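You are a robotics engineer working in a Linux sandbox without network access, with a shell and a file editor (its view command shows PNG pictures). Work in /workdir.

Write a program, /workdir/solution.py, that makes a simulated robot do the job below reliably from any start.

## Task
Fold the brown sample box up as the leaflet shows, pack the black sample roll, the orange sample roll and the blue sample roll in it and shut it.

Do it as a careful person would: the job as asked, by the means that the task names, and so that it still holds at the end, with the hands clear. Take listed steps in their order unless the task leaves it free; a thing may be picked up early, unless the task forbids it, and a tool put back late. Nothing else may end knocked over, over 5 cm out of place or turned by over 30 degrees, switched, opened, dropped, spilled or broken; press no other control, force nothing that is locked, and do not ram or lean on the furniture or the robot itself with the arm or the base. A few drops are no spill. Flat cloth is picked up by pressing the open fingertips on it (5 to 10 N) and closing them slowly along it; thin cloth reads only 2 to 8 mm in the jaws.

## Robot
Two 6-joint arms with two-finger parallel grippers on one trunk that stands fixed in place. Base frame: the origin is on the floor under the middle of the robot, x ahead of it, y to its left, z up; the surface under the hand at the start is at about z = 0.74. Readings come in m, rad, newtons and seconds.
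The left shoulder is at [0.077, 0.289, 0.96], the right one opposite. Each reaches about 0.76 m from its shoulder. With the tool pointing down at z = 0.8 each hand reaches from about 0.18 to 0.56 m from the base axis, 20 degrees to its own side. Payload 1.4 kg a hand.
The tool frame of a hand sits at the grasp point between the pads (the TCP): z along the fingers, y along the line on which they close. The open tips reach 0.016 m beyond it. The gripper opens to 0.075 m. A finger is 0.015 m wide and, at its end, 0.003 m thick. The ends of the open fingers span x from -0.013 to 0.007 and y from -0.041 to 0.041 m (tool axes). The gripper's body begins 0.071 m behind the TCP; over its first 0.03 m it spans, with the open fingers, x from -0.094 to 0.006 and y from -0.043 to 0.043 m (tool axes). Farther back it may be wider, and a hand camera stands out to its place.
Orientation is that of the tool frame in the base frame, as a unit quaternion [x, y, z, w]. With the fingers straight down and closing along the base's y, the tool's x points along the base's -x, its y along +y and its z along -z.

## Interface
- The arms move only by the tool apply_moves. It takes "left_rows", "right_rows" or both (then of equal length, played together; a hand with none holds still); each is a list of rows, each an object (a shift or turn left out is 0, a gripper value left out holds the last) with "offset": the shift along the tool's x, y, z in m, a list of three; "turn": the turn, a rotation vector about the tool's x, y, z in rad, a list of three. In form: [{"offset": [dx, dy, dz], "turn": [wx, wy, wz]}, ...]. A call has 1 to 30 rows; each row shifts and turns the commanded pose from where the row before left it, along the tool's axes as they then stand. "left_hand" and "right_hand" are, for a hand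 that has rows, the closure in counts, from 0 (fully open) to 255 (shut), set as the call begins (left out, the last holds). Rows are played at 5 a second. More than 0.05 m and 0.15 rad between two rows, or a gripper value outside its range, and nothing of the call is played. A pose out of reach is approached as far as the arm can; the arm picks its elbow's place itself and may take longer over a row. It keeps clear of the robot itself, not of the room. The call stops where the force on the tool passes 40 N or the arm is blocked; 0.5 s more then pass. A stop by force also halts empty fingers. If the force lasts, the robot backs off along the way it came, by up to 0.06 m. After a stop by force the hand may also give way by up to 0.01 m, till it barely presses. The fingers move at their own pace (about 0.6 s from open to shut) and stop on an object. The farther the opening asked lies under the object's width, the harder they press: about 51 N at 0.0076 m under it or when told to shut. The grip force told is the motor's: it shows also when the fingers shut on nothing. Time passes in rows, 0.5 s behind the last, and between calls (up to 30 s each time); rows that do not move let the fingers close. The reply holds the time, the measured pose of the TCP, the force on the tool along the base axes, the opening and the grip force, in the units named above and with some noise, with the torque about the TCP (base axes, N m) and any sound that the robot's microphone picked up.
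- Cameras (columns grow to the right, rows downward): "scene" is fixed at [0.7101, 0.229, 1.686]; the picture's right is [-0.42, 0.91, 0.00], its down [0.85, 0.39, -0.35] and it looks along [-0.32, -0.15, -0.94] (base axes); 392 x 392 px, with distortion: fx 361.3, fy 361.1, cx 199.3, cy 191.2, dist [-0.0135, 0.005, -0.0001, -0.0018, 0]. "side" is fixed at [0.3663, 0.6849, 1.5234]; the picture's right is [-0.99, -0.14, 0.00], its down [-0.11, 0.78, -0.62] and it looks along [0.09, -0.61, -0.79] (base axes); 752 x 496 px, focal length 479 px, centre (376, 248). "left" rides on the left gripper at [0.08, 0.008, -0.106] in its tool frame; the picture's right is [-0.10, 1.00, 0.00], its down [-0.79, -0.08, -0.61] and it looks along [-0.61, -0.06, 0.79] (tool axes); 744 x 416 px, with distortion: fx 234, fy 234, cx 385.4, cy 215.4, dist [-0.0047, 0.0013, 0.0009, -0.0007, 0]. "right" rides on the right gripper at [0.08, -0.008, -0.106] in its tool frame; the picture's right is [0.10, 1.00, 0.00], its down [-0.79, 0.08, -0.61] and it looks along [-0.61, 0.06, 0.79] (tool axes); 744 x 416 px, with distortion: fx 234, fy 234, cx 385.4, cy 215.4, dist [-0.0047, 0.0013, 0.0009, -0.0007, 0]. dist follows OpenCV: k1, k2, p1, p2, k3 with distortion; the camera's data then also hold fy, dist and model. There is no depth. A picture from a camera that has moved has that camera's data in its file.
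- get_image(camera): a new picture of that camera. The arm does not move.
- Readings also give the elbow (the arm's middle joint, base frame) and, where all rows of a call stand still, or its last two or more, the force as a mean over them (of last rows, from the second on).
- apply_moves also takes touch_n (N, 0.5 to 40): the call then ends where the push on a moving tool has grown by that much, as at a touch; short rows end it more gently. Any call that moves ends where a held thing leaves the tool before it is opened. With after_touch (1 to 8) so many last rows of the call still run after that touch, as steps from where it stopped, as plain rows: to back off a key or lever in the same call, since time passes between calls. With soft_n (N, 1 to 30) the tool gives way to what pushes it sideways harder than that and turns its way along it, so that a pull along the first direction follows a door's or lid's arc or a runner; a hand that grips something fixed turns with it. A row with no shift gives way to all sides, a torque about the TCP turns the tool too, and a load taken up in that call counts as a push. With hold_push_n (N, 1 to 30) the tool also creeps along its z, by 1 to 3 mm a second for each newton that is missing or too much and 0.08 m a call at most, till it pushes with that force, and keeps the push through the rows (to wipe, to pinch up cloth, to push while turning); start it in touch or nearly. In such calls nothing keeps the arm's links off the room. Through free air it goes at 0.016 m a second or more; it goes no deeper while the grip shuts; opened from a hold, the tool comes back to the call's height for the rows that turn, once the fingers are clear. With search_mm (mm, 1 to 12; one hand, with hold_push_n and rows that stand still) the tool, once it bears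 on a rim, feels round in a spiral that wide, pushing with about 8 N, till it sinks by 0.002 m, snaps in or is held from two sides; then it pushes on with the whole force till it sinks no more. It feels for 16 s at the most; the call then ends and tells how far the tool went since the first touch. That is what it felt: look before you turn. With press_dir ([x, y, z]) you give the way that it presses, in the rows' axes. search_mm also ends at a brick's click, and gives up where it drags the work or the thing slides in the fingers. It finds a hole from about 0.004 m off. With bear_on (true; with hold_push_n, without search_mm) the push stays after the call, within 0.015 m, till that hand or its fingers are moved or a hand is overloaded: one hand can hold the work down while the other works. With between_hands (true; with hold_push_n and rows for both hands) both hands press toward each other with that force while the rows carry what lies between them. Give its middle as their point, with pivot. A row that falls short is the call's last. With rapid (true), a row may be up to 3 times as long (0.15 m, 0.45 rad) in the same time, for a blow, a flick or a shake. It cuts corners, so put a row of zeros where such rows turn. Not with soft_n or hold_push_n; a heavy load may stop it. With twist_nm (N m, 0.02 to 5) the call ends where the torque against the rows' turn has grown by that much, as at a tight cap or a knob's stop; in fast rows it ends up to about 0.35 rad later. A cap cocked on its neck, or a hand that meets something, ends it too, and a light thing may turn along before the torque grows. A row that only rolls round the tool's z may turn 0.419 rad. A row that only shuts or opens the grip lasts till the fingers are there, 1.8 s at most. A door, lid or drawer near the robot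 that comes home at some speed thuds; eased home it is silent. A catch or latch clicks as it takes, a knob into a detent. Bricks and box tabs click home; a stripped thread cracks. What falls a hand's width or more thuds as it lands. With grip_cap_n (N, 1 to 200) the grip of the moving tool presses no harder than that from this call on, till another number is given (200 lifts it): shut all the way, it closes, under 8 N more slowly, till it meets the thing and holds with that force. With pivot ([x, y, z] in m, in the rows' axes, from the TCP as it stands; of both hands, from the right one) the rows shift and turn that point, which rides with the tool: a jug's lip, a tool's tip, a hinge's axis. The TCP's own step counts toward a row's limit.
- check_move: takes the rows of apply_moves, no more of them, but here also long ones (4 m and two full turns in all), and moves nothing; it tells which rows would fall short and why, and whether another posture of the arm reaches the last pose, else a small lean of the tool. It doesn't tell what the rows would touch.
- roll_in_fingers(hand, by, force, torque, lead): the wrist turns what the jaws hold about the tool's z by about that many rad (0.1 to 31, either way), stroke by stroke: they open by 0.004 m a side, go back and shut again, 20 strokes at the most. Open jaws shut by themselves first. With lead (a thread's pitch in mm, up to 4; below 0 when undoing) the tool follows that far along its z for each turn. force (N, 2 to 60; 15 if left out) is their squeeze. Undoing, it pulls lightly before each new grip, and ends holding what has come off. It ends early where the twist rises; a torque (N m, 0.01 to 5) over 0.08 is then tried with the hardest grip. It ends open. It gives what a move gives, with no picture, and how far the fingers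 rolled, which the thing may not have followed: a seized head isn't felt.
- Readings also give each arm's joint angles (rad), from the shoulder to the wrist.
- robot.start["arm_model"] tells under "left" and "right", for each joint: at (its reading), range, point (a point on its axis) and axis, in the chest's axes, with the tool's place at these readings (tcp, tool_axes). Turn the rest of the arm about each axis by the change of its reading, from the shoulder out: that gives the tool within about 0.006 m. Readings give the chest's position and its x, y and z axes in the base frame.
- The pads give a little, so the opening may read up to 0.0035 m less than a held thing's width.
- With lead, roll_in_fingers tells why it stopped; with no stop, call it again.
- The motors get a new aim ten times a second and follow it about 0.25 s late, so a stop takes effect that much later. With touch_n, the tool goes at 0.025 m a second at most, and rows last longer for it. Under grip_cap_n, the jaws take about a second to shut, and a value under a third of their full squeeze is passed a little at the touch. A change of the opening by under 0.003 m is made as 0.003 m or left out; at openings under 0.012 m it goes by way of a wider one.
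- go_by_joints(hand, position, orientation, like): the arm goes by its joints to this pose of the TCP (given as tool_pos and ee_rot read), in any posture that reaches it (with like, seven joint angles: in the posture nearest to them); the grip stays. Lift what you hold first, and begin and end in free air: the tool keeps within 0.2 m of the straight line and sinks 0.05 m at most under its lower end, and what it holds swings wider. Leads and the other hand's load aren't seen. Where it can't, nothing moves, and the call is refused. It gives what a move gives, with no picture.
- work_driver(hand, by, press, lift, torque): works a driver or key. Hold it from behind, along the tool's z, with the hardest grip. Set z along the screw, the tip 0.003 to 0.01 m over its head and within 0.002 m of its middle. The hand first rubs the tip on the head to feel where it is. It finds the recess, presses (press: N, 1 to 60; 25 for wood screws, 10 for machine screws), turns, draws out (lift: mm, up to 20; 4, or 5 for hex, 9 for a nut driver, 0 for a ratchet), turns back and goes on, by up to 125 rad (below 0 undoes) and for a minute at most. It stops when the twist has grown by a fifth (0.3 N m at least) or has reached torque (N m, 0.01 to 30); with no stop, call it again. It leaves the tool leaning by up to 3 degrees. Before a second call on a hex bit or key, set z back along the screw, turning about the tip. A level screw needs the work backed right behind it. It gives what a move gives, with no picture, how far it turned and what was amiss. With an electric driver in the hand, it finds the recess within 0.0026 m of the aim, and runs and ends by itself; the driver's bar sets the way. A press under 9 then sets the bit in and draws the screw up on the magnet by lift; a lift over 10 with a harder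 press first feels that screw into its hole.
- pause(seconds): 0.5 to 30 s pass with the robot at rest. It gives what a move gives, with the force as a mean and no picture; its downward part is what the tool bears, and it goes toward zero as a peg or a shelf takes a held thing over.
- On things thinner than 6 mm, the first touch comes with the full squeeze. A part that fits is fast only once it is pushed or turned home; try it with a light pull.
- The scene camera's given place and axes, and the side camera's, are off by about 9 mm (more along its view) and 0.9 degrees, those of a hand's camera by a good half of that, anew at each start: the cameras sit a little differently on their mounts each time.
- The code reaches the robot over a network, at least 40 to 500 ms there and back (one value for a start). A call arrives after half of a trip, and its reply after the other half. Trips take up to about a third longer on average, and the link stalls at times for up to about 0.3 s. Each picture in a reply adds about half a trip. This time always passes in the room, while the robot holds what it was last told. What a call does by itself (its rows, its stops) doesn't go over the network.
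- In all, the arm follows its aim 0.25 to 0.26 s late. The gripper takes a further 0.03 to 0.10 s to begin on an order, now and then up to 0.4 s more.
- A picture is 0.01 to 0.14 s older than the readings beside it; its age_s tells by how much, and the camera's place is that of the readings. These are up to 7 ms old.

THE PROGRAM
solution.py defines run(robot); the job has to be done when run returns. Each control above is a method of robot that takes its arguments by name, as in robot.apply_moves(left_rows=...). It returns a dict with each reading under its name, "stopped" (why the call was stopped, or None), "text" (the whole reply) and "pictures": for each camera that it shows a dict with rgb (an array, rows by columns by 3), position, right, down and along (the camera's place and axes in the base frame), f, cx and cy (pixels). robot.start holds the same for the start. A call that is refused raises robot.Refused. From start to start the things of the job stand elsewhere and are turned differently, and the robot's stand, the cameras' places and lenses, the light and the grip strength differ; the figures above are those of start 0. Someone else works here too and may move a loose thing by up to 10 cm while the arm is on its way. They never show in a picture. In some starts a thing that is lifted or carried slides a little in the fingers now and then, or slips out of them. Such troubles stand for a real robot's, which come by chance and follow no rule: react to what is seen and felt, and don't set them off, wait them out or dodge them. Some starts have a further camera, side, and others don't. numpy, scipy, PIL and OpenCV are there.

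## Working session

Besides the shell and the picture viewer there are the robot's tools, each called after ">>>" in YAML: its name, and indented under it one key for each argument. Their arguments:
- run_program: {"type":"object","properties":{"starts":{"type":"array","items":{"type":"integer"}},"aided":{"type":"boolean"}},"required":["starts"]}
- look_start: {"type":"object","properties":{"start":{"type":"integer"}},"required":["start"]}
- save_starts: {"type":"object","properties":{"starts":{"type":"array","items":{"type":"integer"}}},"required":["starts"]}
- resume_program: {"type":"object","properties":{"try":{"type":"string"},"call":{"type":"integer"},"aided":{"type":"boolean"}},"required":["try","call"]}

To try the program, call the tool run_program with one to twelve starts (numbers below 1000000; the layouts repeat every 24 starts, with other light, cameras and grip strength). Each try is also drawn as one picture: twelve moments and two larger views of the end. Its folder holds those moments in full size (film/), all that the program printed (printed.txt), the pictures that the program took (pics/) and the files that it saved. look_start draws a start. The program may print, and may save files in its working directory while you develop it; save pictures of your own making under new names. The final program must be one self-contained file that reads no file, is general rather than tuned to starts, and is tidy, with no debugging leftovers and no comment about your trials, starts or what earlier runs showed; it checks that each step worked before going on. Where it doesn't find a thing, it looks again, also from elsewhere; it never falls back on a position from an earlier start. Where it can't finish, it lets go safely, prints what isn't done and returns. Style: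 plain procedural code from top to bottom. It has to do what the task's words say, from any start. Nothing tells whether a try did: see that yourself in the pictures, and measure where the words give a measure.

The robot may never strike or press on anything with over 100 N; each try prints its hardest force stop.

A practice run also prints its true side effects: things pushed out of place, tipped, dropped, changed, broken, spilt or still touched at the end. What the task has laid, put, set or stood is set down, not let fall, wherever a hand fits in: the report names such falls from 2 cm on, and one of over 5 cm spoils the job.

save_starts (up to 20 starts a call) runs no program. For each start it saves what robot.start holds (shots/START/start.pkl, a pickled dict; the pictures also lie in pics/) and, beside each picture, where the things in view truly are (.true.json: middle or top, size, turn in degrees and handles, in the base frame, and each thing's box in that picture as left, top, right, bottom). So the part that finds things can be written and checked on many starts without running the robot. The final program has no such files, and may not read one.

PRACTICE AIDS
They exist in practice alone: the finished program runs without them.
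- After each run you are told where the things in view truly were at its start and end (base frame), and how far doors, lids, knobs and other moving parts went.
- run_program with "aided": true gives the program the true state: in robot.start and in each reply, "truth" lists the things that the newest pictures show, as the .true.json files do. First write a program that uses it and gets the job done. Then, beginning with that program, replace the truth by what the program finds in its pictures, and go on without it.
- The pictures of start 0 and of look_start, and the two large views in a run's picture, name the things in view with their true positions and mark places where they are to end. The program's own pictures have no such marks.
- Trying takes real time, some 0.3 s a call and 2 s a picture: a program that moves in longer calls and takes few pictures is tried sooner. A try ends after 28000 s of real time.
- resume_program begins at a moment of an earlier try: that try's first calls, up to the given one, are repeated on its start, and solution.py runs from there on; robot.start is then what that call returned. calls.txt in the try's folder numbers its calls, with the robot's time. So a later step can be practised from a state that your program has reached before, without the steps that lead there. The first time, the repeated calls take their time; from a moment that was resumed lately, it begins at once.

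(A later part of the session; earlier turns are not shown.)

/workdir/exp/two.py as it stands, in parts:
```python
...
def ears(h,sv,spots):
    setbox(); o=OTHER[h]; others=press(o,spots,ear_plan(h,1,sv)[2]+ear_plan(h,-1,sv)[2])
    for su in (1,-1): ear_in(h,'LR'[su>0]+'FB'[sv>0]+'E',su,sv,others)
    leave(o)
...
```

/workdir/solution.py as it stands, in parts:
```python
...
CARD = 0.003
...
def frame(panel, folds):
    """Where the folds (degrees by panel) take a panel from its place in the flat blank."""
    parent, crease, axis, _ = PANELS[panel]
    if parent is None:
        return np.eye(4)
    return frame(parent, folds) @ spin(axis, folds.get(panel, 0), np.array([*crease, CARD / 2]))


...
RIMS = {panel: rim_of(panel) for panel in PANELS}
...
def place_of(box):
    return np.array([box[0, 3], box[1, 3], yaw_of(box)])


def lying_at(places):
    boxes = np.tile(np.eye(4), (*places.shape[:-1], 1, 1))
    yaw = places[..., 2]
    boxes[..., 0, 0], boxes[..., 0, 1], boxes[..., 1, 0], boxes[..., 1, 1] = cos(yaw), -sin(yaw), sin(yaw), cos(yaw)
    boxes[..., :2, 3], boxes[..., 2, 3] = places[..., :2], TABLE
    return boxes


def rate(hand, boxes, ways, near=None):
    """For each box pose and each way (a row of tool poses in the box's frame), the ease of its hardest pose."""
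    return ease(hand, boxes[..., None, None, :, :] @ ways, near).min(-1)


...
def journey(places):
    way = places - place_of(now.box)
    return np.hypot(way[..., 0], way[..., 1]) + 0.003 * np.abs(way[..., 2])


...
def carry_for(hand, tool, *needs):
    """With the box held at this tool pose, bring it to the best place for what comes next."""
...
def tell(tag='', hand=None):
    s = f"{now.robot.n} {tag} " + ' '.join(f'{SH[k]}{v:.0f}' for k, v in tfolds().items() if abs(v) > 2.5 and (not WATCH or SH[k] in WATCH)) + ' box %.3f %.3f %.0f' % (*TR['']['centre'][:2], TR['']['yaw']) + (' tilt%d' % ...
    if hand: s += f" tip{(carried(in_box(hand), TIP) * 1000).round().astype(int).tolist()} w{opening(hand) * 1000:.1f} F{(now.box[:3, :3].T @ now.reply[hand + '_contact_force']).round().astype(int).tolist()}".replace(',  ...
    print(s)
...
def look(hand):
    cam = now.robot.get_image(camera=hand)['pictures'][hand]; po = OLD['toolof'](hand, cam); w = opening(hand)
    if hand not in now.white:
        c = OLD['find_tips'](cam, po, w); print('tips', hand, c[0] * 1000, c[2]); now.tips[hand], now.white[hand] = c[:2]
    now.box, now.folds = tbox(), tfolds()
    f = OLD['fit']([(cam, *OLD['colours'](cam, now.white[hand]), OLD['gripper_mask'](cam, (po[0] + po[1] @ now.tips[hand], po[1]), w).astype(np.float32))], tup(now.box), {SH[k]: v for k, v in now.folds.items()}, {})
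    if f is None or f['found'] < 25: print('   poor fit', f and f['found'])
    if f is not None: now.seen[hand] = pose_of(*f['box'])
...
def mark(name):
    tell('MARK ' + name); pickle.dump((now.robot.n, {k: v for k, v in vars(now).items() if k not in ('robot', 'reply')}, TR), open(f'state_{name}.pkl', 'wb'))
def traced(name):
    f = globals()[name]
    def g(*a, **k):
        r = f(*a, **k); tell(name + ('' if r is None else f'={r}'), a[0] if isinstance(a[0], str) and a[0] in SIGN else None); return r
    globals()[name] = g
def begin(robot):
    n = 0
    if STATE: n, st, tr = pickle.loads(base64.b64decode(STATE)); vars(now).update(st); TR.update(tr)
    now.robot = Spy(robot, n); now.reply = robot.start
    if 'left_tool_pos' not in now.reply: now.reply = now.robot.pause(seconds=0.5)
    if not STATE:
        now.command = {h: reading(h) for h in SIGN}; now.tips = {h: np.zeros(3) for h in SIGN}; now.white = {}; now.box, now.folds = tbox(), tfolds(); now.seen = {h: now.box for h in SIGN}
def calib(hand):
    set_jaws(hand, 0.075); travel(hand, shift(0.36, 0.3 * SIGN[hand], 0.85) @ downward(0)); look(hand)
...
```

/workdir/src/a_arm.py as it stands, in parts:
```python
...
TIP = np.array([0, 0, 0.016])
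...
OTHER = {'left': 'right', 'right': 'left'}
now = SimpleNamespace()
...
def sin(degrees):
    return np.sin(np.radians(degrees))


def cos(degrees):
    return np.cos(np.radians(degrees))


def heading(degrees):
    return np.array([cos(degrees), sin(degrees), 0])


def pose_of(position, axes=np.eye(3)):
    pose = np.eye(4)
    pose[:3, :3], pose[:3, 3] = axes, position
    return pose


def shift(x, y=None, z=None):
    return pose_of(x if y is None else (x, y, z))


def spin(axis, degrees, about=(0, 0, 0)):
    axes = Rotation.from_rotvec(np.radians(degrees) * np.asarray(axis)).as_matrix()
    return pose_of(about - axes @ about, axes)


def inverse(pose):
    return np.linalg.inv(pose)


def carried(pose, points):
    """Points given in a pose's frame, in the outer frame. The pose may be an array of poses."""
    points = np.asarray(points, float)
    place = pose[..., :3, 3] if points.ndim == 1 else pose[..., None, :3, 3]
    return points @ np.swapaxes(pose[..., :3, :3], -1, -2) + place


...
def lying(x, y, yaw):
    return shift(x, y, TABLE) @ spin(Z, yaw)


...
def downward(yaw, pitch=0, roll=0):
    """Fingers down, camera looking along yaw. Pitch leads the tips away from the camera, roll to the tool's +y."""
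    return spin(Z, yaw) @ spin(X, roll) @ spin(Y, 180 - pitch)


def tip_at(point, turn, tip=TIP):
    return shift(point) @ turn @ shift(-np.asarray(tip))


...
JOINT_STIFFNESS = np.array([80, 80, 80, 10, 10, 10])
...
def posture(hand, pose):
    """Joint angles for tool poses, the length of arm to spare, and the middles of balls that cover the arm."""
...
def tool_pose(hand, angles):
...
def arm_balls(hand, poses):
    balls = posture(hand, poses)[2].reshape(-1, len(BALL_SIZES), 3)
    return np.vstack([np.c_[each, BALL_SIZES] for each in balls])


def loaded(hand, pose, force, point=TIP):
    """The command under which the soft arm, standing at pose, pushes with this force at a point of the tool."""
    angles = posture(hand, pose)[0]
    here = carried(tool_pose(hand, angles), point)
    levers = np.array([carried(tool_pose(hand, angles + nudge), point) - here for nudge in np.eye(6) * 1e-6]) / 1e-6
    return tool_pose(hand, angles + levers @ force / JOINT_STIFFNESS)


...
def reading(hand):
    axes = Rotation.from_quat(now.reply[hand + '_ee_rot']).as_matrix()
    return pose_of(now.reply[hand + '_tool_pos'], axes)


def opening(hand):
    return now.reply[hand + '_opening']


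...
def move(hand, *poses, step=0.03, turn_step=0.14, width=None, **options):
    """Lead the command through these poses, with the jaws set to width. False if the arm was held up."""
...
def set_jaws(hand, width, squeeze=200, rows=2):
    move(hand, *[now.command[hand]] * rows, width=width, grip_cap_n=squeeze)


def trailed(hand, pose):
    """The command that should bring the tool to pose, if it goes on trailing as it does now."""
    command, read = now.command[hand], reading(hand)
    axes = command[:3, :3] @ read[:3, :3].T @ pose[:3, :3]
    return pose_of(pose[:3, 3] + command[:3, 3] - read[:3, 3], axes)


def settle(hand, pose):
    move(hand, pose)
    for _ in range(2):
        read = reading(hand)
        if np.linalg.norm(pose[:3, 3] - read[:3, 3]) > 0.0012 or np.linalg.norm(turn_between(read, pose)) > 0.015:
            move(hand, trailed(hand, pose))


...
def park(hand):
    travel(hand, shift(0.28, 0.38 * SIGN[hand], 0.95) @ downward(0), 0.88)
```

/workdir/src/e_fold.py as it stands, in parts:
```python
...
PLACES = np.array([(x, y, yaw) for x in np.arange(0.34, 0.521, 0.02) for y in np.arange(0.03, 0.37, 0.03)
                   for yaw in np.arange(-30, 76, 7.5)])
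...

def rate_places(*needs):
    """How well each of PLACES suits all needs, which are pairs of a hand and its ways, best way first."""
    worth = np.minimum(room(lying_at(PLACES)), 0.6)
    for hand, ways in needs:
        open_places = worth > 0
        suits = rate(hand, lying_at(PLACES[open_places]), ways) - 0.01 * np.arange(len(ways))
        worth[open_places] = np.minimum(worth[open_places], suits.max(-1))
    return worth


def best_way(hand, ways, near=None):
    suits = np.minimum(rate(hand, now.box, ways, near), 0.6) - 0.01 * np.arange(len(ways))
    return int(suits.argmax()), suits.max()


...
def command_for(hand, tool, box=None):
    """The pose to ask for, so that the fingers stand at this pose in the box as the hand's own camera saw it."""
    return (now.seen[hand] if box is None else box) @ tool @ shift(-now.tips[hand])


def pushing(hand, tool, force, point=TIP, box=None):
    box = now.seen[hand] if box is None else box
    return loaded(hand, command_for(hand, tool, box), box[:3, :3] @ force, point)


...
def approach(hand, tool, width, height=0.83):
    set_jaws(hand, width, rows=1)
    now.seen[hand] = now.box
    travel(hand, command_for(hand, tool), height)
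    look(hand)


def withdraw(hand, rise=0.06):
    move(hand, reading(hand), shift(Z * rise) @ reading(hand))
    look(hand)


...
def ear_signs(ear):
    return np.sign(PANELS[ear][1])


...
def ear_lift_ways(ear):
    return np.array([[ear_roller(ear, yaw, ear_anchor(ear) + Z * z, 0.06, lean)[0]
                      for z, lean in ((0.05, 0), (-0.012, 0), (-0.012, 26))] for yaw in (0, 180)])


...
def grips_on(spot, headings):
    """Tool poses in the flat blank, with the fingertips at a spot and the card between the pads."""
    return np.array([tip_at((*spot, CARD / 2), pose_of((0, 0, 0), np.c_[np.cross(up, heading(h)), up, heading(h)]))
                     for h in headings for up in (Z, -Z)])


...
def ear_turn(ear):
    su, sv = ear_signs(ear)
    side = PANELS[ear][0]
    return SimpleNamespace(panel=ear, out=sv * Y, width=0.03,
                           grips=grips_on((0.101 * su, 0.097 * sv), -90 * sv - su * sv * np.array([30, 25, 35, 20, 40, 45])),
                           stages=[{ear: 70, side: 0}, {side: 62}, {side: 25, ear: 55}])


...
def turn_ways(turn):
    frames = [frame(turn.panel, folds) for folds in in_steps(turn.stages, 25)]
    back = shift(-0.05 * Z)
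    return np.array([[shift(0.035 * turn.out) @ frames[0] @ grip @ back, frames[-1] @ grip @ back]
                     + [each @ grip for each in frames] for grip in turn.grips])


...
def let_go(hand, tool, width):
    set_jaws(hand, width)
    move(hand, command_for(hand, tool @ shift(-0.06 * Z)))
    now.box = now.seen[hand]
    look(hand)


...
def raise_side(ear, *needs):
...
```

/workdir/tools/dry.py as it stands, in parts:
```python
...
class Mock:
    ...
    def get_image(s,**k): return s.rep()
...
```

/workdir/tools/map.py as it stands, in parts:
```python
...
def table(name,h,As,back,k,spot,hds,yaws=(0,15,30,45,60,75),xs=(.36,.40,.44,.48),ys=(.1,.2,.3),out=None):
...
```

```bash
cd /workdir; python - <<'E'
import re
p='src/e_fold.py'; s=open(p).read()
s=s.replace("- 0.01 * np.arange(len(ways))\n        worth","- rank(ways)\n        worth").replace("0.6) - 0.01 * np.arange(len(ways))","0.6) - rank(ways)")
s=s.replace("def rate_places(","def rank(ways):\n    return np.linspace(0, 0.12, len(ways))\n\n\ndef rate_places(")
open(p,'w').write(s)
p='src/a_arm.py'; s=open(p).read()
s=s.replace('''def loaded(hand, pose, force, point=TIP):
    """The command under which the soft arm, standing at pose, pushes with this force at a point of the tool."""
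    angles = posture(hand, pose)[0]
    here = carried(tool_pose(hand, angles), point)
    levers = np.array([carried(tool_pose(hand, angles + nudge), point) - here for nudge in np.eye(6) * 1e-6]) / 1e-6
    return tool_pose(hand, angles + levers @ force / JOINT_STIFFNESS)
''','''def give(hand, pose, point=TIP):
    """Each joint's turn for each newton with which a point of the tool pushes."""
    angles = posture(hand, pose)[0]
    here = carried(tool_pose(hand, angles), point)
    levers = np.array([carried(tool_pose(hand, angles + nudge), point) - here for nudge in np.eye(6) * 1e-6]) / 1e-6
    return levers / JOINT_STIFFNESS[:, None]


def loaded(hand, pose, force, point=TIP):
    """The command under which the soft arm, standing at pose, pushes with this force."""
    return tool_pose(hand, posture(hand, pose)[0] + give(hand, pose, point) @ force)
''')
s=s.replace('''def trailed(hand, pose):
    """The command that should bring the tool to pose, if it goes on trailing as it does now."""
    command, read = now.command[hand], reading(hand)
    axes = command[:3, :3] @ read[:3, :3].T @ pose[:3, :3]
    return pose_of(pose[:3, 3] + command[:3, 3] - read[:3, 3], axes)
''','''def trailed(hand, pose, most=12):
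    """The command that should bring the tool to pose if it goes on trailing as now, under a load of most newtons."""
    lag = posture(hand, now.command[hand])[0] - posture(hand, reading(hand))[0]
    force = np.linalg.lstsq(give(hand, pose) * JOINT_STIFFNESS[:, None], lag * JOINT_STIFFNESS, rcond=None)[0]
    return tool_pose(hand, posture(hand, pose)[0] + lag * most / max(np.linalg.norm(force), most))
''')
open(p,'w').write(s)
E
cat > src/f_front.py <<'E'


# ------------------------------------------------------------------ one hand holds the floor down, the other pushes

def clearance(tools, width, points):
    """Least gap between the gripper, at each of these poses, and the points."""
    x, y, z = np.moveaxis(carried(inverse(tools), points), -1, 0)
    y, up = np.abs(y) - width / 2, TIP[2] - z
    back = 0.0025 + np.maximum(0.18 * up, 0.43 * up - 0.0075)
    finger = np.max([x - 0.007, (-0.005 - up - x) * 0.7, -0.052 - x, -y, y - back, -up, up - 0.09], 0)
    body = np.max([x - 0.008, -0.094 - x, y + width / 2 - 0.045, 0.083 - up], 0)
    camera = np.max([x - 0.1, -x, y + width / 2 - 0.025, 0.1 - up, up - 0.15], 0)
    return np.min([finger, body, camera], 0).min(-1)


def rim_points(folds, panels):
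    return np.vstack([carried(frame(panel, folds), RIMS[panel][0][::5]) for panel in panels])


def leaning(yaw, toward, lean):
    """Fingers down, then the wrist leant toward a heading."""
    return spin(heading(toward + 90), lean) @ downward(yaw)


def hold_ways(away):
    """Ways to stand the shut fingers on the floor, at the end away (1 back, -1 front) and leaning out there."""
    tools = np.array([tip_at((0, 0.02 * away, CARD), leaning(yaw, 90 * away + aside, lean))
                      for aside in (0, 25, -25) for lean in (30, 20, 40) for yaw in range(0, 360, 30)])
    return np.stack([shift(Z * z) @ tools for z in (0, 0.06, -0.015)], 1)


def hold_down(hand, ways, work, push=18):
    """Press the floor on the table, clear of the poses at which the other hand will work."""
    index, suits = best_way(hand, ways, arm_balls(OTHER[hand], now.box @ work))
    print('hold', index, suits)
    approach(hand, ways[index, 1], 0)
    move(hand, command_for(hand, shift(0.012 * Z) @ ways[index, 0]))
    move(hand, pushing(hand, ways[index, 0], -push * Z), step=0.012)


# ------------------------------------------------------------------ the ears

def ear_path(ear, angles):
    su, sv = ear_signs(ear)
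    return np.array([(su * (0.0865 - 0.029 * sin(a) + 0.008 * cos(a)), sv * (0.0832 + 0.029 * cos(a) + 0.006 * sin(a)),
                      0.012) for a in angles])


def ear_sweep_ways(ear):
    points = ear_path(ear, (-20, -20, 30, 90, 160)) + np.outer([0.05, 0, 0, 0, 0], Z)
    yaw = -90 * ear_signs(ear)[1]
    turns = [downward(yaw + aside, pitch, roll) for roll in (0, -12, 12) for aside in (0, -20, 20, -40, 40)
             for pitch in (30, 20, 40)]
    return np.array([[tip_at(point, turn) for point in points] for turn in turns])


def sweep_ear(hand, ear, way):
    """Push the ear round with the shut fingers, well past square, since it springs back."""
    approach(hand, way[0], 0)
    settle(hand, command_for(hand, shift(0.02 * Z) @ way[1]))
    for angle in (-20, 15, 50, 80, 105, 130, 150, 170, 185):
        tool = shift(ear_path(ear, [angle])[0] - carried(way[1], TIP)) @ way[1]
        move(hand, trailed(hand, command_for(hand, tool), 8), step=0.012)
        tell(f'  {angle} {(carried(tool, TIP) * 1000).round()}', hand)
    now.robot.get_image(camera=hand)
    back = [shift(point - carried(way[1], TIP)) @ way[1] for point in ear_path(ear, (120, 85, 55))]
    move(hand, *[command_for(hand, tool) for tool in back + [shift(0.06 * Z) @ back[-1]]], step=0.02)
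    look(hand)


def turn_ears_in(hand, ears):
    holder = OTHER[hand]
    ways = {ear: ear_sweep_ways(ear) for ear in ears}
    ways = {ear: each[best_way(hand, each)[0]] for ear, each in ways.items()}
    park(hand)
    hold_down(holder, hold_ways(-ear_signs(ears[0])[1]), np.vstack(list(ways.values())))
    for ear in ears:
        sweep_ear(hand, ear, ways[ear])
    park(hand)
    withdraw(holder)


# ------------------------------------------------------------------ tipping the box by a side wall

def tipping(sv, angles, spot):
    """Ways to hold a side wall at v = spot and tip the box about its front (sv -1) or back (1) crease."""
    tips = np.array([spin(-sv * X, angle, np.array([0, 0.0866 * sv, 0])) for angle in angles])
    ways = []
    for slant in (30, 20, 40, 10):
        for su, side in ((-1, 'left side'), (1, 'right side')):
            for grip in grips_on((0.099 * su, spot), [90 + 90 * su - su * sv * slant]):
                tool = frame(side, {side: np.clip(now.folds[side], 72, 90)}) @ grip
                ways.append([tool @ shift(-0.05 * Z), *(tips @ tool)])
    return np.array(ways)


def take_from_above(hand, tool, width=0.04):
    approach(hand, tool @ shift(-0.05 * Z), width)
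    settle(hand, command_for(hand, tool @ shift(-0.03 * Z)))
    look(hand)
    move(hand, trailed(hand, command_for(hand, tool)), step=0.015)
    set_jaws(hand, 0, 60, 4)
    return 0.001 < opening(hand)


def raise_front_strip(hand):
    """Tip the box on its nose: the table bends the front wall, which then stays off the table."""
    ways = tipping(-1, np.arange(0, 71, 10), -0.05)
    index, suits = best_way(hand, ways)
    print('tip', index, suits)
    tools = ways[index, 1:]
    if take_from_above(hand, tools[0]):
        for i, tool in enumerate(tools[1:]):
            move(hand, pushing(hand, tool, -min(3 + i, 6) * Z))
            tell('  tip', hand)
        now.robot.get_image(camera='scene')
        move(hand, *[command_for(hand, tool) for tool in tools[::-1]])
    let_go(hand, tools[0], 0.04)


# ------------------------------------------------------------------ the front wall

# front wall, wall top, inner wall, the tool's lean, the jaws' opening
ROLL_OVER = [(22, 0, 0, 32, .012), (40, 4, 3, 32, .012), (58, 10, 7, 30, .02), (74, 15, 11, 28, .035),
             (86, 22, 17, 25, .05), (88, 40, 28, 22, .052), (86, 62, 42, 18, .05), (86, 82, 52, 12, .042),
             (88, 92, 62, 6, .03)]


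def roll_over_ways():
    """The finger that is nearer to the lid follows one spot of the inner wall; the other ends outside the front wall."""
    ways = []
    for pitch in (0, 15, -15, 25):
        for yaw in (0, 180):
            tools = []
            for front, top, inner, lean, width in ROLL_OVER:
                spot = carried(frame('inner wall', {'front wall': front, 'wall top': top, 'inner wall': inner}),
                               (0, -0.156, 0))
                tools.append(tip_at(spot, spin(X, lean) @ downward(yaw, pitch), TIP + Y * cos(yaw) * (width / 2 + 0.001)))
            pinch = tip_at((0, -0.0832, 0.014), downward(yaw, pitch))
            start = shift(0, -0.025, -0.012) @ tools[0]
            ways.append([shift(0.06 * Z) @ start, start, *tools, pinch, shift(0.06 * Z) @ pinch])
    return np.array(ways)


def roll_front_wall_over(hand):
    holder = OTHER[hand]
    ways = roll_over_ways()
    index, suits = best_way(hand, ways)
    print('roll', index, suits)
    above, start, *tools, pinch, clear = ways[index]
    hold_down(holder, hold_ways(1), ways[index], 22)
    approach(hand, above, ROLL_OVER[0][4])
    settle(hand, command_for(hand, start))
    stood = carried(reading(holder), TIP)
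    for tool, (*_, width) in zip(tools, ROLL_OVER):
        slid = shift((carried(reading(holder), TIP) - stood) * [1, 1, 0])
        move(hand, trailed(hand, slid @ command_for(hand, tool), 16), step=0.01, width=width)
        tell(f'  {_} {(carried(tool, TIP) * 1000).round()} {(slid[:2, 3] * 1000).round()}', hand)
        now.robot.get_image(camera=holder)
    move(hand, *[slid @ command_for(hand, pinch)] * 5, width=0)
    tell('pinch', hand)
    now.robot.get_image(camera=holder)
    set_jaws(hand, 0.04)
    move(hand, slid @ command_for(hand, clear))
    look(hand)
    park(hand)
    withdraw(holder)


BACK_EARS, FRONT_EARS = ('left back ear', 'right back ear'), ('left front ear', 'right front ear')


def tray_needs():
    return [*[('left', ear_sweep_ways(ear)[::2]) for ear in BACK_EARS], ('right', hold_ways(-1)[:36]),
            *[('right', ear_sweep_ways(ear)[::2]) for ear in FRONT_EARS], ('left', hold_ways(1)[:36]),
            ('left', tipping(-1, (0, 35, 70), -0.05)), ('right', roll_over_ways())]
E
cat > exp/f1.py <<'E'
for n in ('drag_to','withdraw','take_from_below','carry_for','let_go','hold_down','sweep_ear','take_from_above'): traced(n)
def run(robot):
    begin(robot); park('right'); calib('left'); e='left front ear'
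    raise_side('right back ear',('left',ear_lift_ways(e)),('left',turn_ways(ear_turn(e)))); mark('rs')
    raise_side(e,*tray_needs()); mark('ls')
    park('left'); calib('right')
    turn_ears_in('left',BACK_EARS); mark('be')
    turn_ears_in('right',FRONT_EARS); mark('fe')
E
./mk f1; cat > /tmp/t.py <<'E'
exec(open('/workdir/solution.py').read())
now.folds={'left side':74,'right side':74}; now.box=lying(.4,.1,0)
def show(name,*needs):
    t=time.time(); w=rate_places(*needs); print(name,'%.1fs'%(time.time()-t))
    for x in np.unique(PLACES[:,0]):
        m=np.flatnonzero(PLACES[:,0]==x); i=m[np.argsort(-w[m])[:6]]; print('  %.2f'%x,(w[m]>.3).sum(),*['%.2f(%.2f,%d)'%(w[j],*PLACES[j,1:]) for j in i if w[j]>0])
room=lambda b:np.ones(b.shape[:-2])
E
cat /tmp/t.py > /tmp/u.py; cat >> /tmp/u.py <<'E'
show('tray',*tray_needs())
for b in ((.39,.14,15),(.40,.1,0),(.44,.1,10),(.4,.2,20)):
    now.box=lying(*b); print(b,[(best_way(h,w)[0],round(best_way(h,w)[1],2)) for h,w in tray_needs()])
E
python /tmp/u.py
```

```text
tray 1.0s
  0.34 0
  0.36 0
  0.38 3 0.35(0.21,15) 0.31(0.21,7) 0.31(0.18,7) 0.18(0.15,15) 0.18(0.18,15) 0.16(0.12,7)
  0.40 8 0.60(0.18,0) 0.60(0.18,7) 0.60(0.15,7) 0.58(0.18,15) 0.57(0.12,0) 0.57(0.15,0)
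  0.42 11 0.60(0.12,-7) 0.60(0.12,0) 0.60(0.15,-7) 0.60(0.09,-7) 0.60(0.18,0) 0.60(0.18,7)
  0.44 17 0.60(0.12,-7) 0.60(0.12,0) 0.60(0.15,-7) 0.60(0.15,-15) 0.60(0.09,-7) 0.60(0.12,-15)
  0.46 21 0.60(0.03,-22) 0.60(0.09,-22) 0.60(0.06,-15) 0.60(0.06,-22) 0.60(0.12,-22) 0.60(0.12,-15)
  0.48 14 0.60(0.03,-22) 0.60(0.06,-30) 0.60(0.06,-15) 0.60(0.06,-22) 0.60(0.09,-30) 0.60(0.09,-22)
  0.50 10 0.60(0.09,-22) 0.60(0.06,-15) 0.60(0.09,-15) 0.52(0.06,-22) 0.46(0.09,-7) 0.43(0.12,-7)
  0.52 3 0.54(0.09,-15) 0.44(0.06,-15) 0.34(0.09,-22) 0.20(0.09,-7) 0.18(0.06,-22) 0.07(0.12,-7)
(0.39, 0.14, 15) [(8, np.float64(0.56)), (0, np.float64(0.6)), (3, np.float64(0.59)), (0, np.float64(0.6)), (9, np.float64(0.55)), (0, np.float64(0.6)), (8, np.float64(0.03)), (2, np.float64(0.57))]
(0.4, 0.1, 0) [(0, np.float64(0.6)), (0, np.float64(0.6)), (0, np.float64(0.6)), (0, np.float64(0.6)), (0, np.float64(0.6)), (0, np.float64(0.6)), (8, np.float64(0.52)), (2, np.float64(0.57))]
(0.44, 0.1, 10) [(0, np.float64(0.6)), (0, np.float64(0.6)), (3, np.float64(0.59)), (0, np.float64(0.6)), (9, np.float64(0.55)), (0, np.float64(0.6)), (8, np.float64(-0.98)), (2, np.float64(0.57))]
(0.4, 0.2, 20) [(2, np.float64(0.59)), (0, np.float64(0.6)), (28, np.float64(0.5)), (0, np.float64(0.6)), (13, np.float64(0.51)), (0, np.float64(0.6)), (8, np.float64(0.51)), (6, np.float64(0.4))]
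```

```bash
cd /workdir; cat >> src/f_front.py <<'E'


def wall_holds():
    return np.array([frame(side, {side: np.clip(now.folds[side], 60, 90)}) @ grip
                     for slant in (0, 20, -20) for spot in (0.03, -0.03)
                     for su, side in ((-1, 'left side'), (1, 'right side')) if now.folds[side] > 50
                     for grip in grips_on((0.099 * su, spot), [90 + 90 * su + slant])])


def move_box_for(*needs):
    """Take the box by a side wall and set it where it suits the needs."""
    hand = 'left'
    for _ in range(3):
        worth = rate_places(*needs)
        if min(room(now.box), *[best_way(each, ways)[1] for each, ways in needs]) > 0.6 * worth.max():
            return
        start, goal = place_of(now.box), PLACES[(worth - 0.5 * journey(PLACES)).argmax()]
        tools = wall_holds()
        ways = np.stack([tools, tools @ shift(-0.05 * Z)], 1)
        suits = np.minimum.accumulate(rate(hand, lying_at(np.linspace(start, goal, 5)), ways))
        tool = tools[(np.minimum(suits, 0.5).clip(0).sum(0) - rank(ways)).argmax()]
        if take_from_above(hand, tool):
            tool = shift(0.004 * Z) @ tool
            carry_for(hand, tool, *needs)
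        let_go(hand, tool, 0.04)
E
sed -i "s/park('left'); calib('right')/move_box_for(*tray_needs()); park('left'); calib('right'); mark('tray')/" exp/f1.py; ./mk f1
```

```text
(no output)
```

>>> run_program:
  starts: [16]
  aided: true

```text
start 16: the program ran to its end; ended at 509 s after 382 calls; force stops 0; side effects: none; picture: runs/042_start16/film.png
truly, at the start (base frame, m): brown sample box middle [0.401, 0.112, 0.741], turned 2.0 degrees; black sample roll middle [0.259, -0.205, 0.752], turned -180.0 degrees; brown sample box inside top [0.401, 0.114, 0.743], turned 2.0 degrees; orange sample roll middle [0.545, -0.114, 0.752], turned 149.0 degrees; blue sample roll middle [0.496, -0.197, 0.752], turned -14.0 degrees; brown sample box left side middle [0.301, 0.109, 0.741], turned to 0.0 degrees (shut 90.0, open 0.0); brown sample box left front ear middle [0.305, 0.003, 0.741], turned to 0.0 degrees (shut 90.0, open 0.0); brown sample box left back ear middle [0.298, 0.214, 0.741], turned to 0.0 degrees (shut 90.0, open 0.0); brown sample box front wall middle [0.405, 0.007, 0.741], turned to -0.0 degrees (shut 90.0, open 0.0); brown sample box inner wall middle [0.406, -0.038, 0.741], turned to 0.0 degrees (shut 90.0, open 0.0); brown sample box wall top middle [0.406, -0.016, 0.741], turned to 0.0 degrees (shut 90.0, open 0.0); brown sample box back wall middle [0.398, 0.218, 0.741], turned to -0.0 degrees (shut 90.0, open 0.0); brown sample box right side middle [0.502, 0.116, 0.741], turned to 0.0 degrees (shut 90.0, open 0.0); brown sample box right front ear middle [0.505, 0.009, 0.741], turned to 0.0 degrees (shut 90.0, open 0.0); brown sample box left lid wing middle [0.303, 0.318, 0.741], turned to 0.0 degrees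 (shut 90.0, open 0.0); brown sample box right back ear middle [0.498, 0.221, 0.741], turned to 0.0 degrees (shut 90.0, open 0.0)
truly, at the end (base frame, m): brown sample box middle [0.431, 0.188, 0.742], turned 7.0 degrees; black sample roll middle [0.259, -0.205, 0.752], turned -180.0 degrees; brown sample box inside top [0.431, 0.19, 0.743], turned 7.0 degrees; orange sample roll middle [0.545, -0.114, 0.752], turned 149.0 degrees; blue sample roll middle [0.496, -0.197, 0.752], turned -14.0 degrees; brown sample box back wall middle [0.417, 0.293, 0.742], turned to 0.0 degrees (shut 90.0, open 0.0); brown sample box right back ear middle [0.495, 0.28, 0.77], turned to 90.2 degrees (shut 90.0, open 0.0); brown sample box left side middle [0.342, 0.177, 0.759], turned to 66.4 degrees (shut 90.0, open 0.0); brown sample box right side middle [0.523, 0.2, 0.757], turned to 53.5 degrees (shut 90.0, open 0.0); brown sample box left back ear middle [0.331, 0.281, 0.76], turned to 6.4 degrees (shut 90.0, open 0.0); brown sample box left front ear middle [0.375, 0.097, 0.768], turned to 89.8 degrees (shut 90.0, open 0.0); brown sample box right front ear middle [0.515, 0.116, 0.771], turned to 91.7 degrees (shut 90.0, open 0.0); brown sample box front wall middle [0.444, 0.083, 0.742], turned to 0.0 degrees (shut 90.0, open 0.0); brown sample box wall top middle [0.447, 0.061, 0.742], turned to 0.2 degrees (shut 90.0, open 0.0); brown sample box lid middle [0.404, 0.393, 0.742], turned to -0.0 degrees (shut 90.0, open 0.0); brown sample box inner wall middle [0.45, 0.039, 0.742], turned to 0.1 degrees (shut 90.0, open 0.0)
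truly, parts that move: brown sample box left side turns from 90 (shut) to 0 (open) degrees: 0 at the start, -0.1 to 98.8 on the way, 66.4 at the end; brown sample box left front ear turns from 90 (shut) to 0 (open) degrees: 0 at the start, 0 to 171.5 on the way, 89.8 at the end; brown sample box left back ear turns from 90 (shut) to 0 (open) degrees: 0 at the start, -0.8 to 18.4 on the way, 6.4 at the end; brown sample box front wall turns from 90 (shut) to 0 (open) degrees: -0 at the start, -0 to 1 on the way, 0 at the end; brown sample box inner wall turns from 90 (shut) to 0 (open) degrees: 0 at the start, 0 to 0.1 on the way, 0.1 at the end; brown sample box wall top turns from 90 (shut) to 0 (open) degrees: 0 at the start, 0 to 0.2 on the way, 0.2 at the end; brown sample box back wall turns from 90 (shut) to 0 (open) degrees: -0 at the start, -1 to 0.8 on the way, 0 at the end; brown sample box right side turns from 90 (shut) to 0 (open) degrees: 0 at the start, -0.1 to 86.6 on the way, 53.5 at the end
w LS69 RS59 LFE15 LBE6 RBE90 box 0.430 0.188 7 tip[-7,-29,57] w0.0 F[1,0,-1]
337 MARK be LS69 RS59 LFE15 LBE6 RBE90 box 0.430 0.188 7
hold 0 0.6
343 hold_down LS69 RS59 LFE15 LBE6 RBE90 box 0.430 0.188 7 tip[-2,30,0] w0.0 F[0,2,18]
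350   -20 [-104. -108.   12.] LS69 RS59 LFE15 LBE6 RBE90 box 0.430 0.187 7 tip[-101,-106,15] w0.0 F[0,0,1]
351   15 [ -87. -113.   12.] LS70 RS59 LFE34 LBE6 RBE90 box 0.430 0.187 7 tip[-93,-112,13] w0.0 F[-3,0,1]
352   50 [ -69. -106.   12.] LS89 RS59 LFE66 LBE6 RBE90 box 0.430 0.187 7 tip[-72,-108,9] w0.0 F[-4,-2,2]
353   80 [-59. -94.  12.] LS88 RS59 LFE91 LBE6 RBE90 box 0.430 0.187 7 tip[-60,-99,9] w0.0 F[-2,-3,0]
354   105 [-56. -81.  12.] LS78 RS59 LFE111 LBE6 RBE90 box 0.430 0.187 7 tip[-50,-82,15] w0.0 F[-3,-3,0]
355   130 [-59. -69.  12.] LS70 RS59 LFE132 LBE6 RBE90 box 0.430 0.187 7 tip[-57,-68,13] w0.0 F[-3,-6,2]
356   150 [-65. -61.  12.] LS68 RS59 LFE146 LBE6 RBE90 box 0.430 0.187 7 tip[-63,-59,12] w0.0 F[2,1,0]
357   170 [-74. -56.  12.] LS68 RS59 LFE164 LBE6 RBE90 box 0.430 0.187 7 tip[-74,-55,6] w0.0 F[4,2,0]
358   185 [-81. -54.  12.] LS66 RS59 LFE172 LBE6 RBE90 box 0.430 0.187 7 tip[-80,-54,12] w0.0 F[4,2,-1]
361 sweep_ear LS66 RS59 LFE90 LBE6 RBE90 box 0.430 0.187 7 tip[-69,-102,69] w0.0 F[1,1,-2]
368   -20 [ 104. -108.   12.] LS66 RS59 LFE90 LBE6 RBE90 box 0.430 0.187 7 tip[107,-106,24] w0.0 F[-6,-3,2]
369   15 [  87. -113.   12.] LS66 RS61 LFE90 LBE6 RBE90 box 0.430 0.187 7 tip[105,-105,26] w0.0 F[6,1,3]
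370   50 [  69. -106.   12.] LS66 RS87 LFE90 RFE31 LBE6 RBE90 box 0.430 0.187 7 tip[72,-110,17] w0.0 F[-5,-5,4]
371   80 [ 59. -94.  12.] LS66 RS84 LFE90 RFE41 LBE6 RBE90 box 0.430 0.187 7 tip[65,-109,11] w0.0 F[2,-3,4]
372   105 [ 56. -81.  12.] LS66 RS82 LFE90 RFE93 LBE6 RBE90 box 0.430 0.187 7 tip[55,-88,12] w0.0 F[3,-2,4]
373   130 [ 59. -69.  12.] LS66 RS65 LFE90 RFE124 LBE6 RBE90 box 0.430 0.188 7 tip[52,-72,10] w0.0 F[-5,-9,7]
374   150 [ 65. -61.  12.] LS66 RS65 LFE90 RFE125 LBE6 RBE90 box 0.430 0.188 7 tip[53,-72,10] w0.0 F[-11,-13,10]
375   170 [ 74. -56.  12.] LS66 RS49 LFE90 RFE166 LBE6 RBE90 box 0.431 0.188 8 tip[68,-47,16] w0.0 F[0,1,2]
376   185 [ 81. -54.  12.] LS66 RS49 LFE90 RFE172 LBE6 RBE90 box 0.431 0.188 8 tip[73,-49,11] w0.0 F[-11,-6,4]
379 sweep_ear LS66 RS54 LFE90 RFE92 LBE6 RBE90 box 0.431 0.188 7 tip[65,-104,63] w0.0 F[-1,0,-2]
382 withdraw LS66 RS54 LFE90 RFE92 LBE6 RBE90 box 0.431 0.188 7 tip[-5,25,58] w0.0 F[1,-2,-2]
382 MARK fe LS66 RS54 LFE90 RFE92 LBE6 RBE90 box 0.431 0.188 7
```

```bash
cd /workdir; head -n 72 runs/042_start16/printed.txt | cut -c1-170
```

```text
tips left [-0.0909 -2.1062 10.2142] 0.14412465813521397
13 withdraw  box 0.379 0.121 12 tip[91,94,50] w55.1 F[1,0,-1]
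13 drag_to  box 0.379 0.121 12 tip[91,94,50] w55.1 F[1,0,-1]
22 withdraw  box 0.376 0.124 17 tip[97,83,51] w55.1 F[6,-1,-1]
22 drag_to  box 0.376 0.124 17 tip[97,83,51] w55.1 F[6,-1,-1]
31 withdraw  box 0.376 0.124 17 tip[94,84,47] w55.1 F[0,0,-2]
31 drag_to  box 0.376 0.124 17 tip[94,84,47] w55.1 F[0,0,-2]
40 withdraw  box 0.376 0.123 17 tip[97,85,50] w55.1 F[1,0,-2]
40 drag_to  box 0.376 0.123 17 tip[97,85,50] w55.1 F[1,0,-2]
49 withdraw  box 0.376 0.123 17 tip[95,84,49] w55.1 F[1,0,-1]
49 drag_to  box 0.376 0.123 17 tip[95,84,49] w55.1 F[1,0,-1]
65 withdraw RBE11 box 0.377 0.116 15 tip[95,123,60] w74.5 F[0,1,-2]
81 withdraw RBE16 box 0.382 0.102 14 tip[98,123,60] w74.8 F[-1,1,0]
97 withdraw RBE19 box 0.402 0.080 12 tip[92,125,57] w74.8 F[-1,1,-1]
111 withdraw RBE24 box 0.402 0.075 11 tip[99,118,60] w75.1 F[-3,0,-1]
123 withdraw RBE46 box 0.402 0.079 12 tip[101,102,60] w74.8 F[-1,0,-1]
130 take_from_below=True RBE68 box 0.404 0.083 12 tip[101,87,14] w2.0 F[0,-1,0]
132 carry_for RS28 RBE54 box 0.400 0.092 52 tip[99,85,29] w2.0 F[1,0,3]
135 let_go RS28 RBE46 box 0.400 0.092 52 tip[88,131,68] w29.9 F[2,-2,-3]
144 take_from_below=True RS59 box 0.394 0.084 52 tip[88,83,20] w2.0 F[0,0,2]
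146 carry_for RS80 box 0.399 0.296 37 tilt1 tip[81,84,21] w2.0 F[-6,2,1]
149 let_go RS69 RBE13 box 0.399 0.297 37 tip[94,86,77] w40.0 F[0,0,-1]
149 MARK rs RS69 RBE13 box 0.399 0.297 37
164 withdraw RS69 LFE13 RBE13 box 0.398 0.297 37 tip[-100,-119,62] w75.1 F[0,0,-2]
179 withdraw RS69 LFE15 RBE13 box 0.397 0.300 37 tip[-101,-118,63] w75.1 F[0,0,-2]
194 withdraw RS69 LFE17 RBE13 box 0.396 0.302 37 tip[-101,-117,64] w74.8 F[-1,2,-1]
209 withdraw RS69 LFE23 RBE13 box 0.396 0.301 37 tip[-98,-117,63] w75.1 F[-1,2,-2]
223 withdraw RS69 LFE46 RBE13 box 0.397 0.300 38 tip[-101,-110,63] w75.1 F[-1,0,-1]
232 take_from_below=True RS69 LFE70 RBE13 box 0.398 0.299 38 tip[-101,-88,13] w2.0 F[0,0,0]
234 carry_for LS24 RS69 LFE56 RBE13 box 0.389 0.364 58 tilt2 tip[-92,-91,24] w2.0 F[0,1,0]
237 let_go LS24 RS69 LFE46 RBE13 box 0.388 0.364 58 tip[-117,-107,76] w29.9 F[0,1,-1]
245 take_from_below=True LS57 RS69 RBE13 box 0.396 0.374 59 tip[-87,-84,26] w2.3 F[-1,2,6]
247 carry_for LS79 RS69 RBE13 box 0.448 0.197 7 tip[-64,-88,35] w2.3 F[1,3,6]
250 let_go LS69 RS69 LFE15 RBE13 box 0.448 0.197 8 tip[-116,-52,72] w40.0 F[-1,1,-2]
250 MARK ls LS69 RS69 LFE15 RBE13 box 0.448 0.197 8
258 take_from_above=True LS72 RS69 LFE15 RBE13 box 0.448 0.198 8 tip[-87,31,18] w2.0 F[-1,0,0]
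259 carry_for LS71 RS69 LFE15 RBE13 box 0.425 0.192 7 tilt1 tip[-87,32,23] w2.0 F[3,-1,-3]
262 let_go LS69 RS69 LFE15 RBE13 box 0.424 0.191 7 tip[-113,36,89] w40.0 F[0,1,-4]
271 take_from_above=True LS72 RS69 LFE15 RBE13 box 0.424 0.191 7 tip[-87,27,17] w2.0 F[0,-1,-1]
272 carry_for LS71 RS69 LFE15 RBE13 box 0.422 0.192 7 tilt1 tip[-89,30,21] w2.0 F[1,-1,0]
275 let_go LS69 RS69 LFE15 RBE13 box 0.422 0.192 7 tip[-112,34,87] w40.0 F[1,-1,-3]
284 take_from_above=True LS72 RS69 LFE15 RBE13 box 0.421 0.193 7 tip[-87,31,19] w2.0 F[-1,0,1]
285 carry_for LS72 RS69 LFE15 RBE13 box 0.421 0.193 7 tilt1 tip[-91,33,21] w2.0 F[0,1,-1]
288 let_go LS69 RS69 LFE15 RBE13 box 0.421 0.193 7 tip[-106,33,87] w40.0 F[1,0,-2]
tips right [ 4.1776  0.6636 -6.6635] 0.23039294625855708
292 MARK tray LS69 RS69 LFE15 RBE13 box 0.421 0.193 7
hold 96 0.4923364485981308
298 hold_down LS69 RS69 LFE15 RBE13 box 0.420 0.193 7 tip[-8,-29,0] w0.0 F[-2,-3,21]
305   -20 [-104.  108.   12.] LS69 RS69 LFE15 RBE13 box 0.421 0.193 7 tip[-102,109,15] w0.0 F[0,1,0]
306   15 [-87. 113.  12.] LS72 RS69 LFE15 LBE6 RBE13 box 0.421 0.193 7 tip[-100,110,11] w0.0 F[-3,0,0]
307   50 [-69. 106.  12.] LS98 RS69 LFE15 LBE18 RBE13 box 0.421 0.193 7 tip[-81,108,10] w0.0 F[-4,1,3]
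308   80 [-59.  94.  12.] LS98 RS69 LFE15 LBE18 RBE13 box 0.421 0.193 7 tip[-82,107,10] w0.0 F[-7,7,9]
309   105 [-56.  81.  12.] LS98 RS69 LFE15 LBE18 RBE13 box 0.425 0.190 7 tip[-77,104,10] w0.0 F[-4,7,6]
310   130 [-59.  69.  12.] LS98 RS69 LFE15 LBE18 RBE13 box 0.426 0.189 7 tip[-79,97,9] w0.0 F[-3,12,8]
311   150 [-65.  61.  12.] LS99 RS69 LFE15 LBE8 RBE13 box 0.429 0.187 8 tip[-83,63,10] w0.0 F[-1,5,2]
312   170 [-74.  56.  12.] LS99 RS69 LFE15 LBE7 RBE13 box 0.429 0.187 8 tip[-83,58,9] w0.0 F[-2,4,4]
313   185 [-81.  54.  12.] LS99 RS69 LFE15 LBE7 RBE13 box 0.429 0.187 8 tip[-83,52,11] w0.0 F[-2,4,1]
316 sweep_ear LS69 RS69 LFE15 LBE6 RBE13 box 0.430 0.187 7 tip[-79,109,71] w0.0 F[-1,0,-3]
323   -20 [104. 108.  12.] LS69 RS69 LFE15 LBE6 RBE13 box 0.430 0.187 7 tip[104,109,14] w0.0 F[0,0,1]
324   15 [ 87. 113.  12.] LS69 RS73 LFE15 LBE6 RBE33 box 0.430 0.187 7 tip[92,112,9] w0.0 F[7,-1,1]
325   50 [ 69. 106.  12.] LS69 RS84 LFE15 LBE6 RBE61 box 0.430 0.187 7 tip[73,108,12] w0.0 F[3,1,-1]
326   80 [59. 94. 12.] LS69 RS85 LFE15 LBE6 RBE93 box 0.430 0.187 7 tip[60,97,14] w0.0 F[5,1,0]
327   105 [56. 81. 12.] LS69 RS81 LFE15 LBE6 RBE119 box 0.430 0.187 7 tip[50,81,12] w0.0 F[3,2,0]
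328   130 [59. 69. 12.] LS69 RS69 LFE15 LBE6 RBE131 box 0.430 0.187 7 tip[55,70,12] w0.0 F[-4,0,1]
329   150 [65. 61. 12.] LS69 RS64 LFE15 LBE6 RBE145 box 0.430 0.187 7 tip[60,61,12] w0.0 F[-2,1,0]
330   170 [74. 56. 12.] LS69 RS59 LFE15 LBE6 RBE163 box 0.430 0.187 7 tip[69,55,10] w0.0 F[0,0,1]
331   185 [81. 54. 12.] LS69 RS59 LFE15 LBE6 RBE172 box 0.430 0.187 7 tip[76,53,14] w0.0 F[-5,0,0]
334 sweep_ear LS69 RS59 LFE15 LBE6 RBE90 box 0.430 0.187 7 tip[62,102,70] w0.0 F[0,0,-2]
337 withdraw LS69 RS59 LFE15 LBE6 RBE90 box 0.430 0.188 7 tip[-7,-29,57] w0.0 F[1,0,-1]
337 MARK be LS69 RS59 LFE15 LBE6 RBE90 box 0.430 0.188 7
hold 0 0.6
343 hold_down LS69 RS59 LFE15 LBE6 RBE90 box 0.430 0.188 7 tip[-2,30,0] w0.0 F[0,2,18]
```

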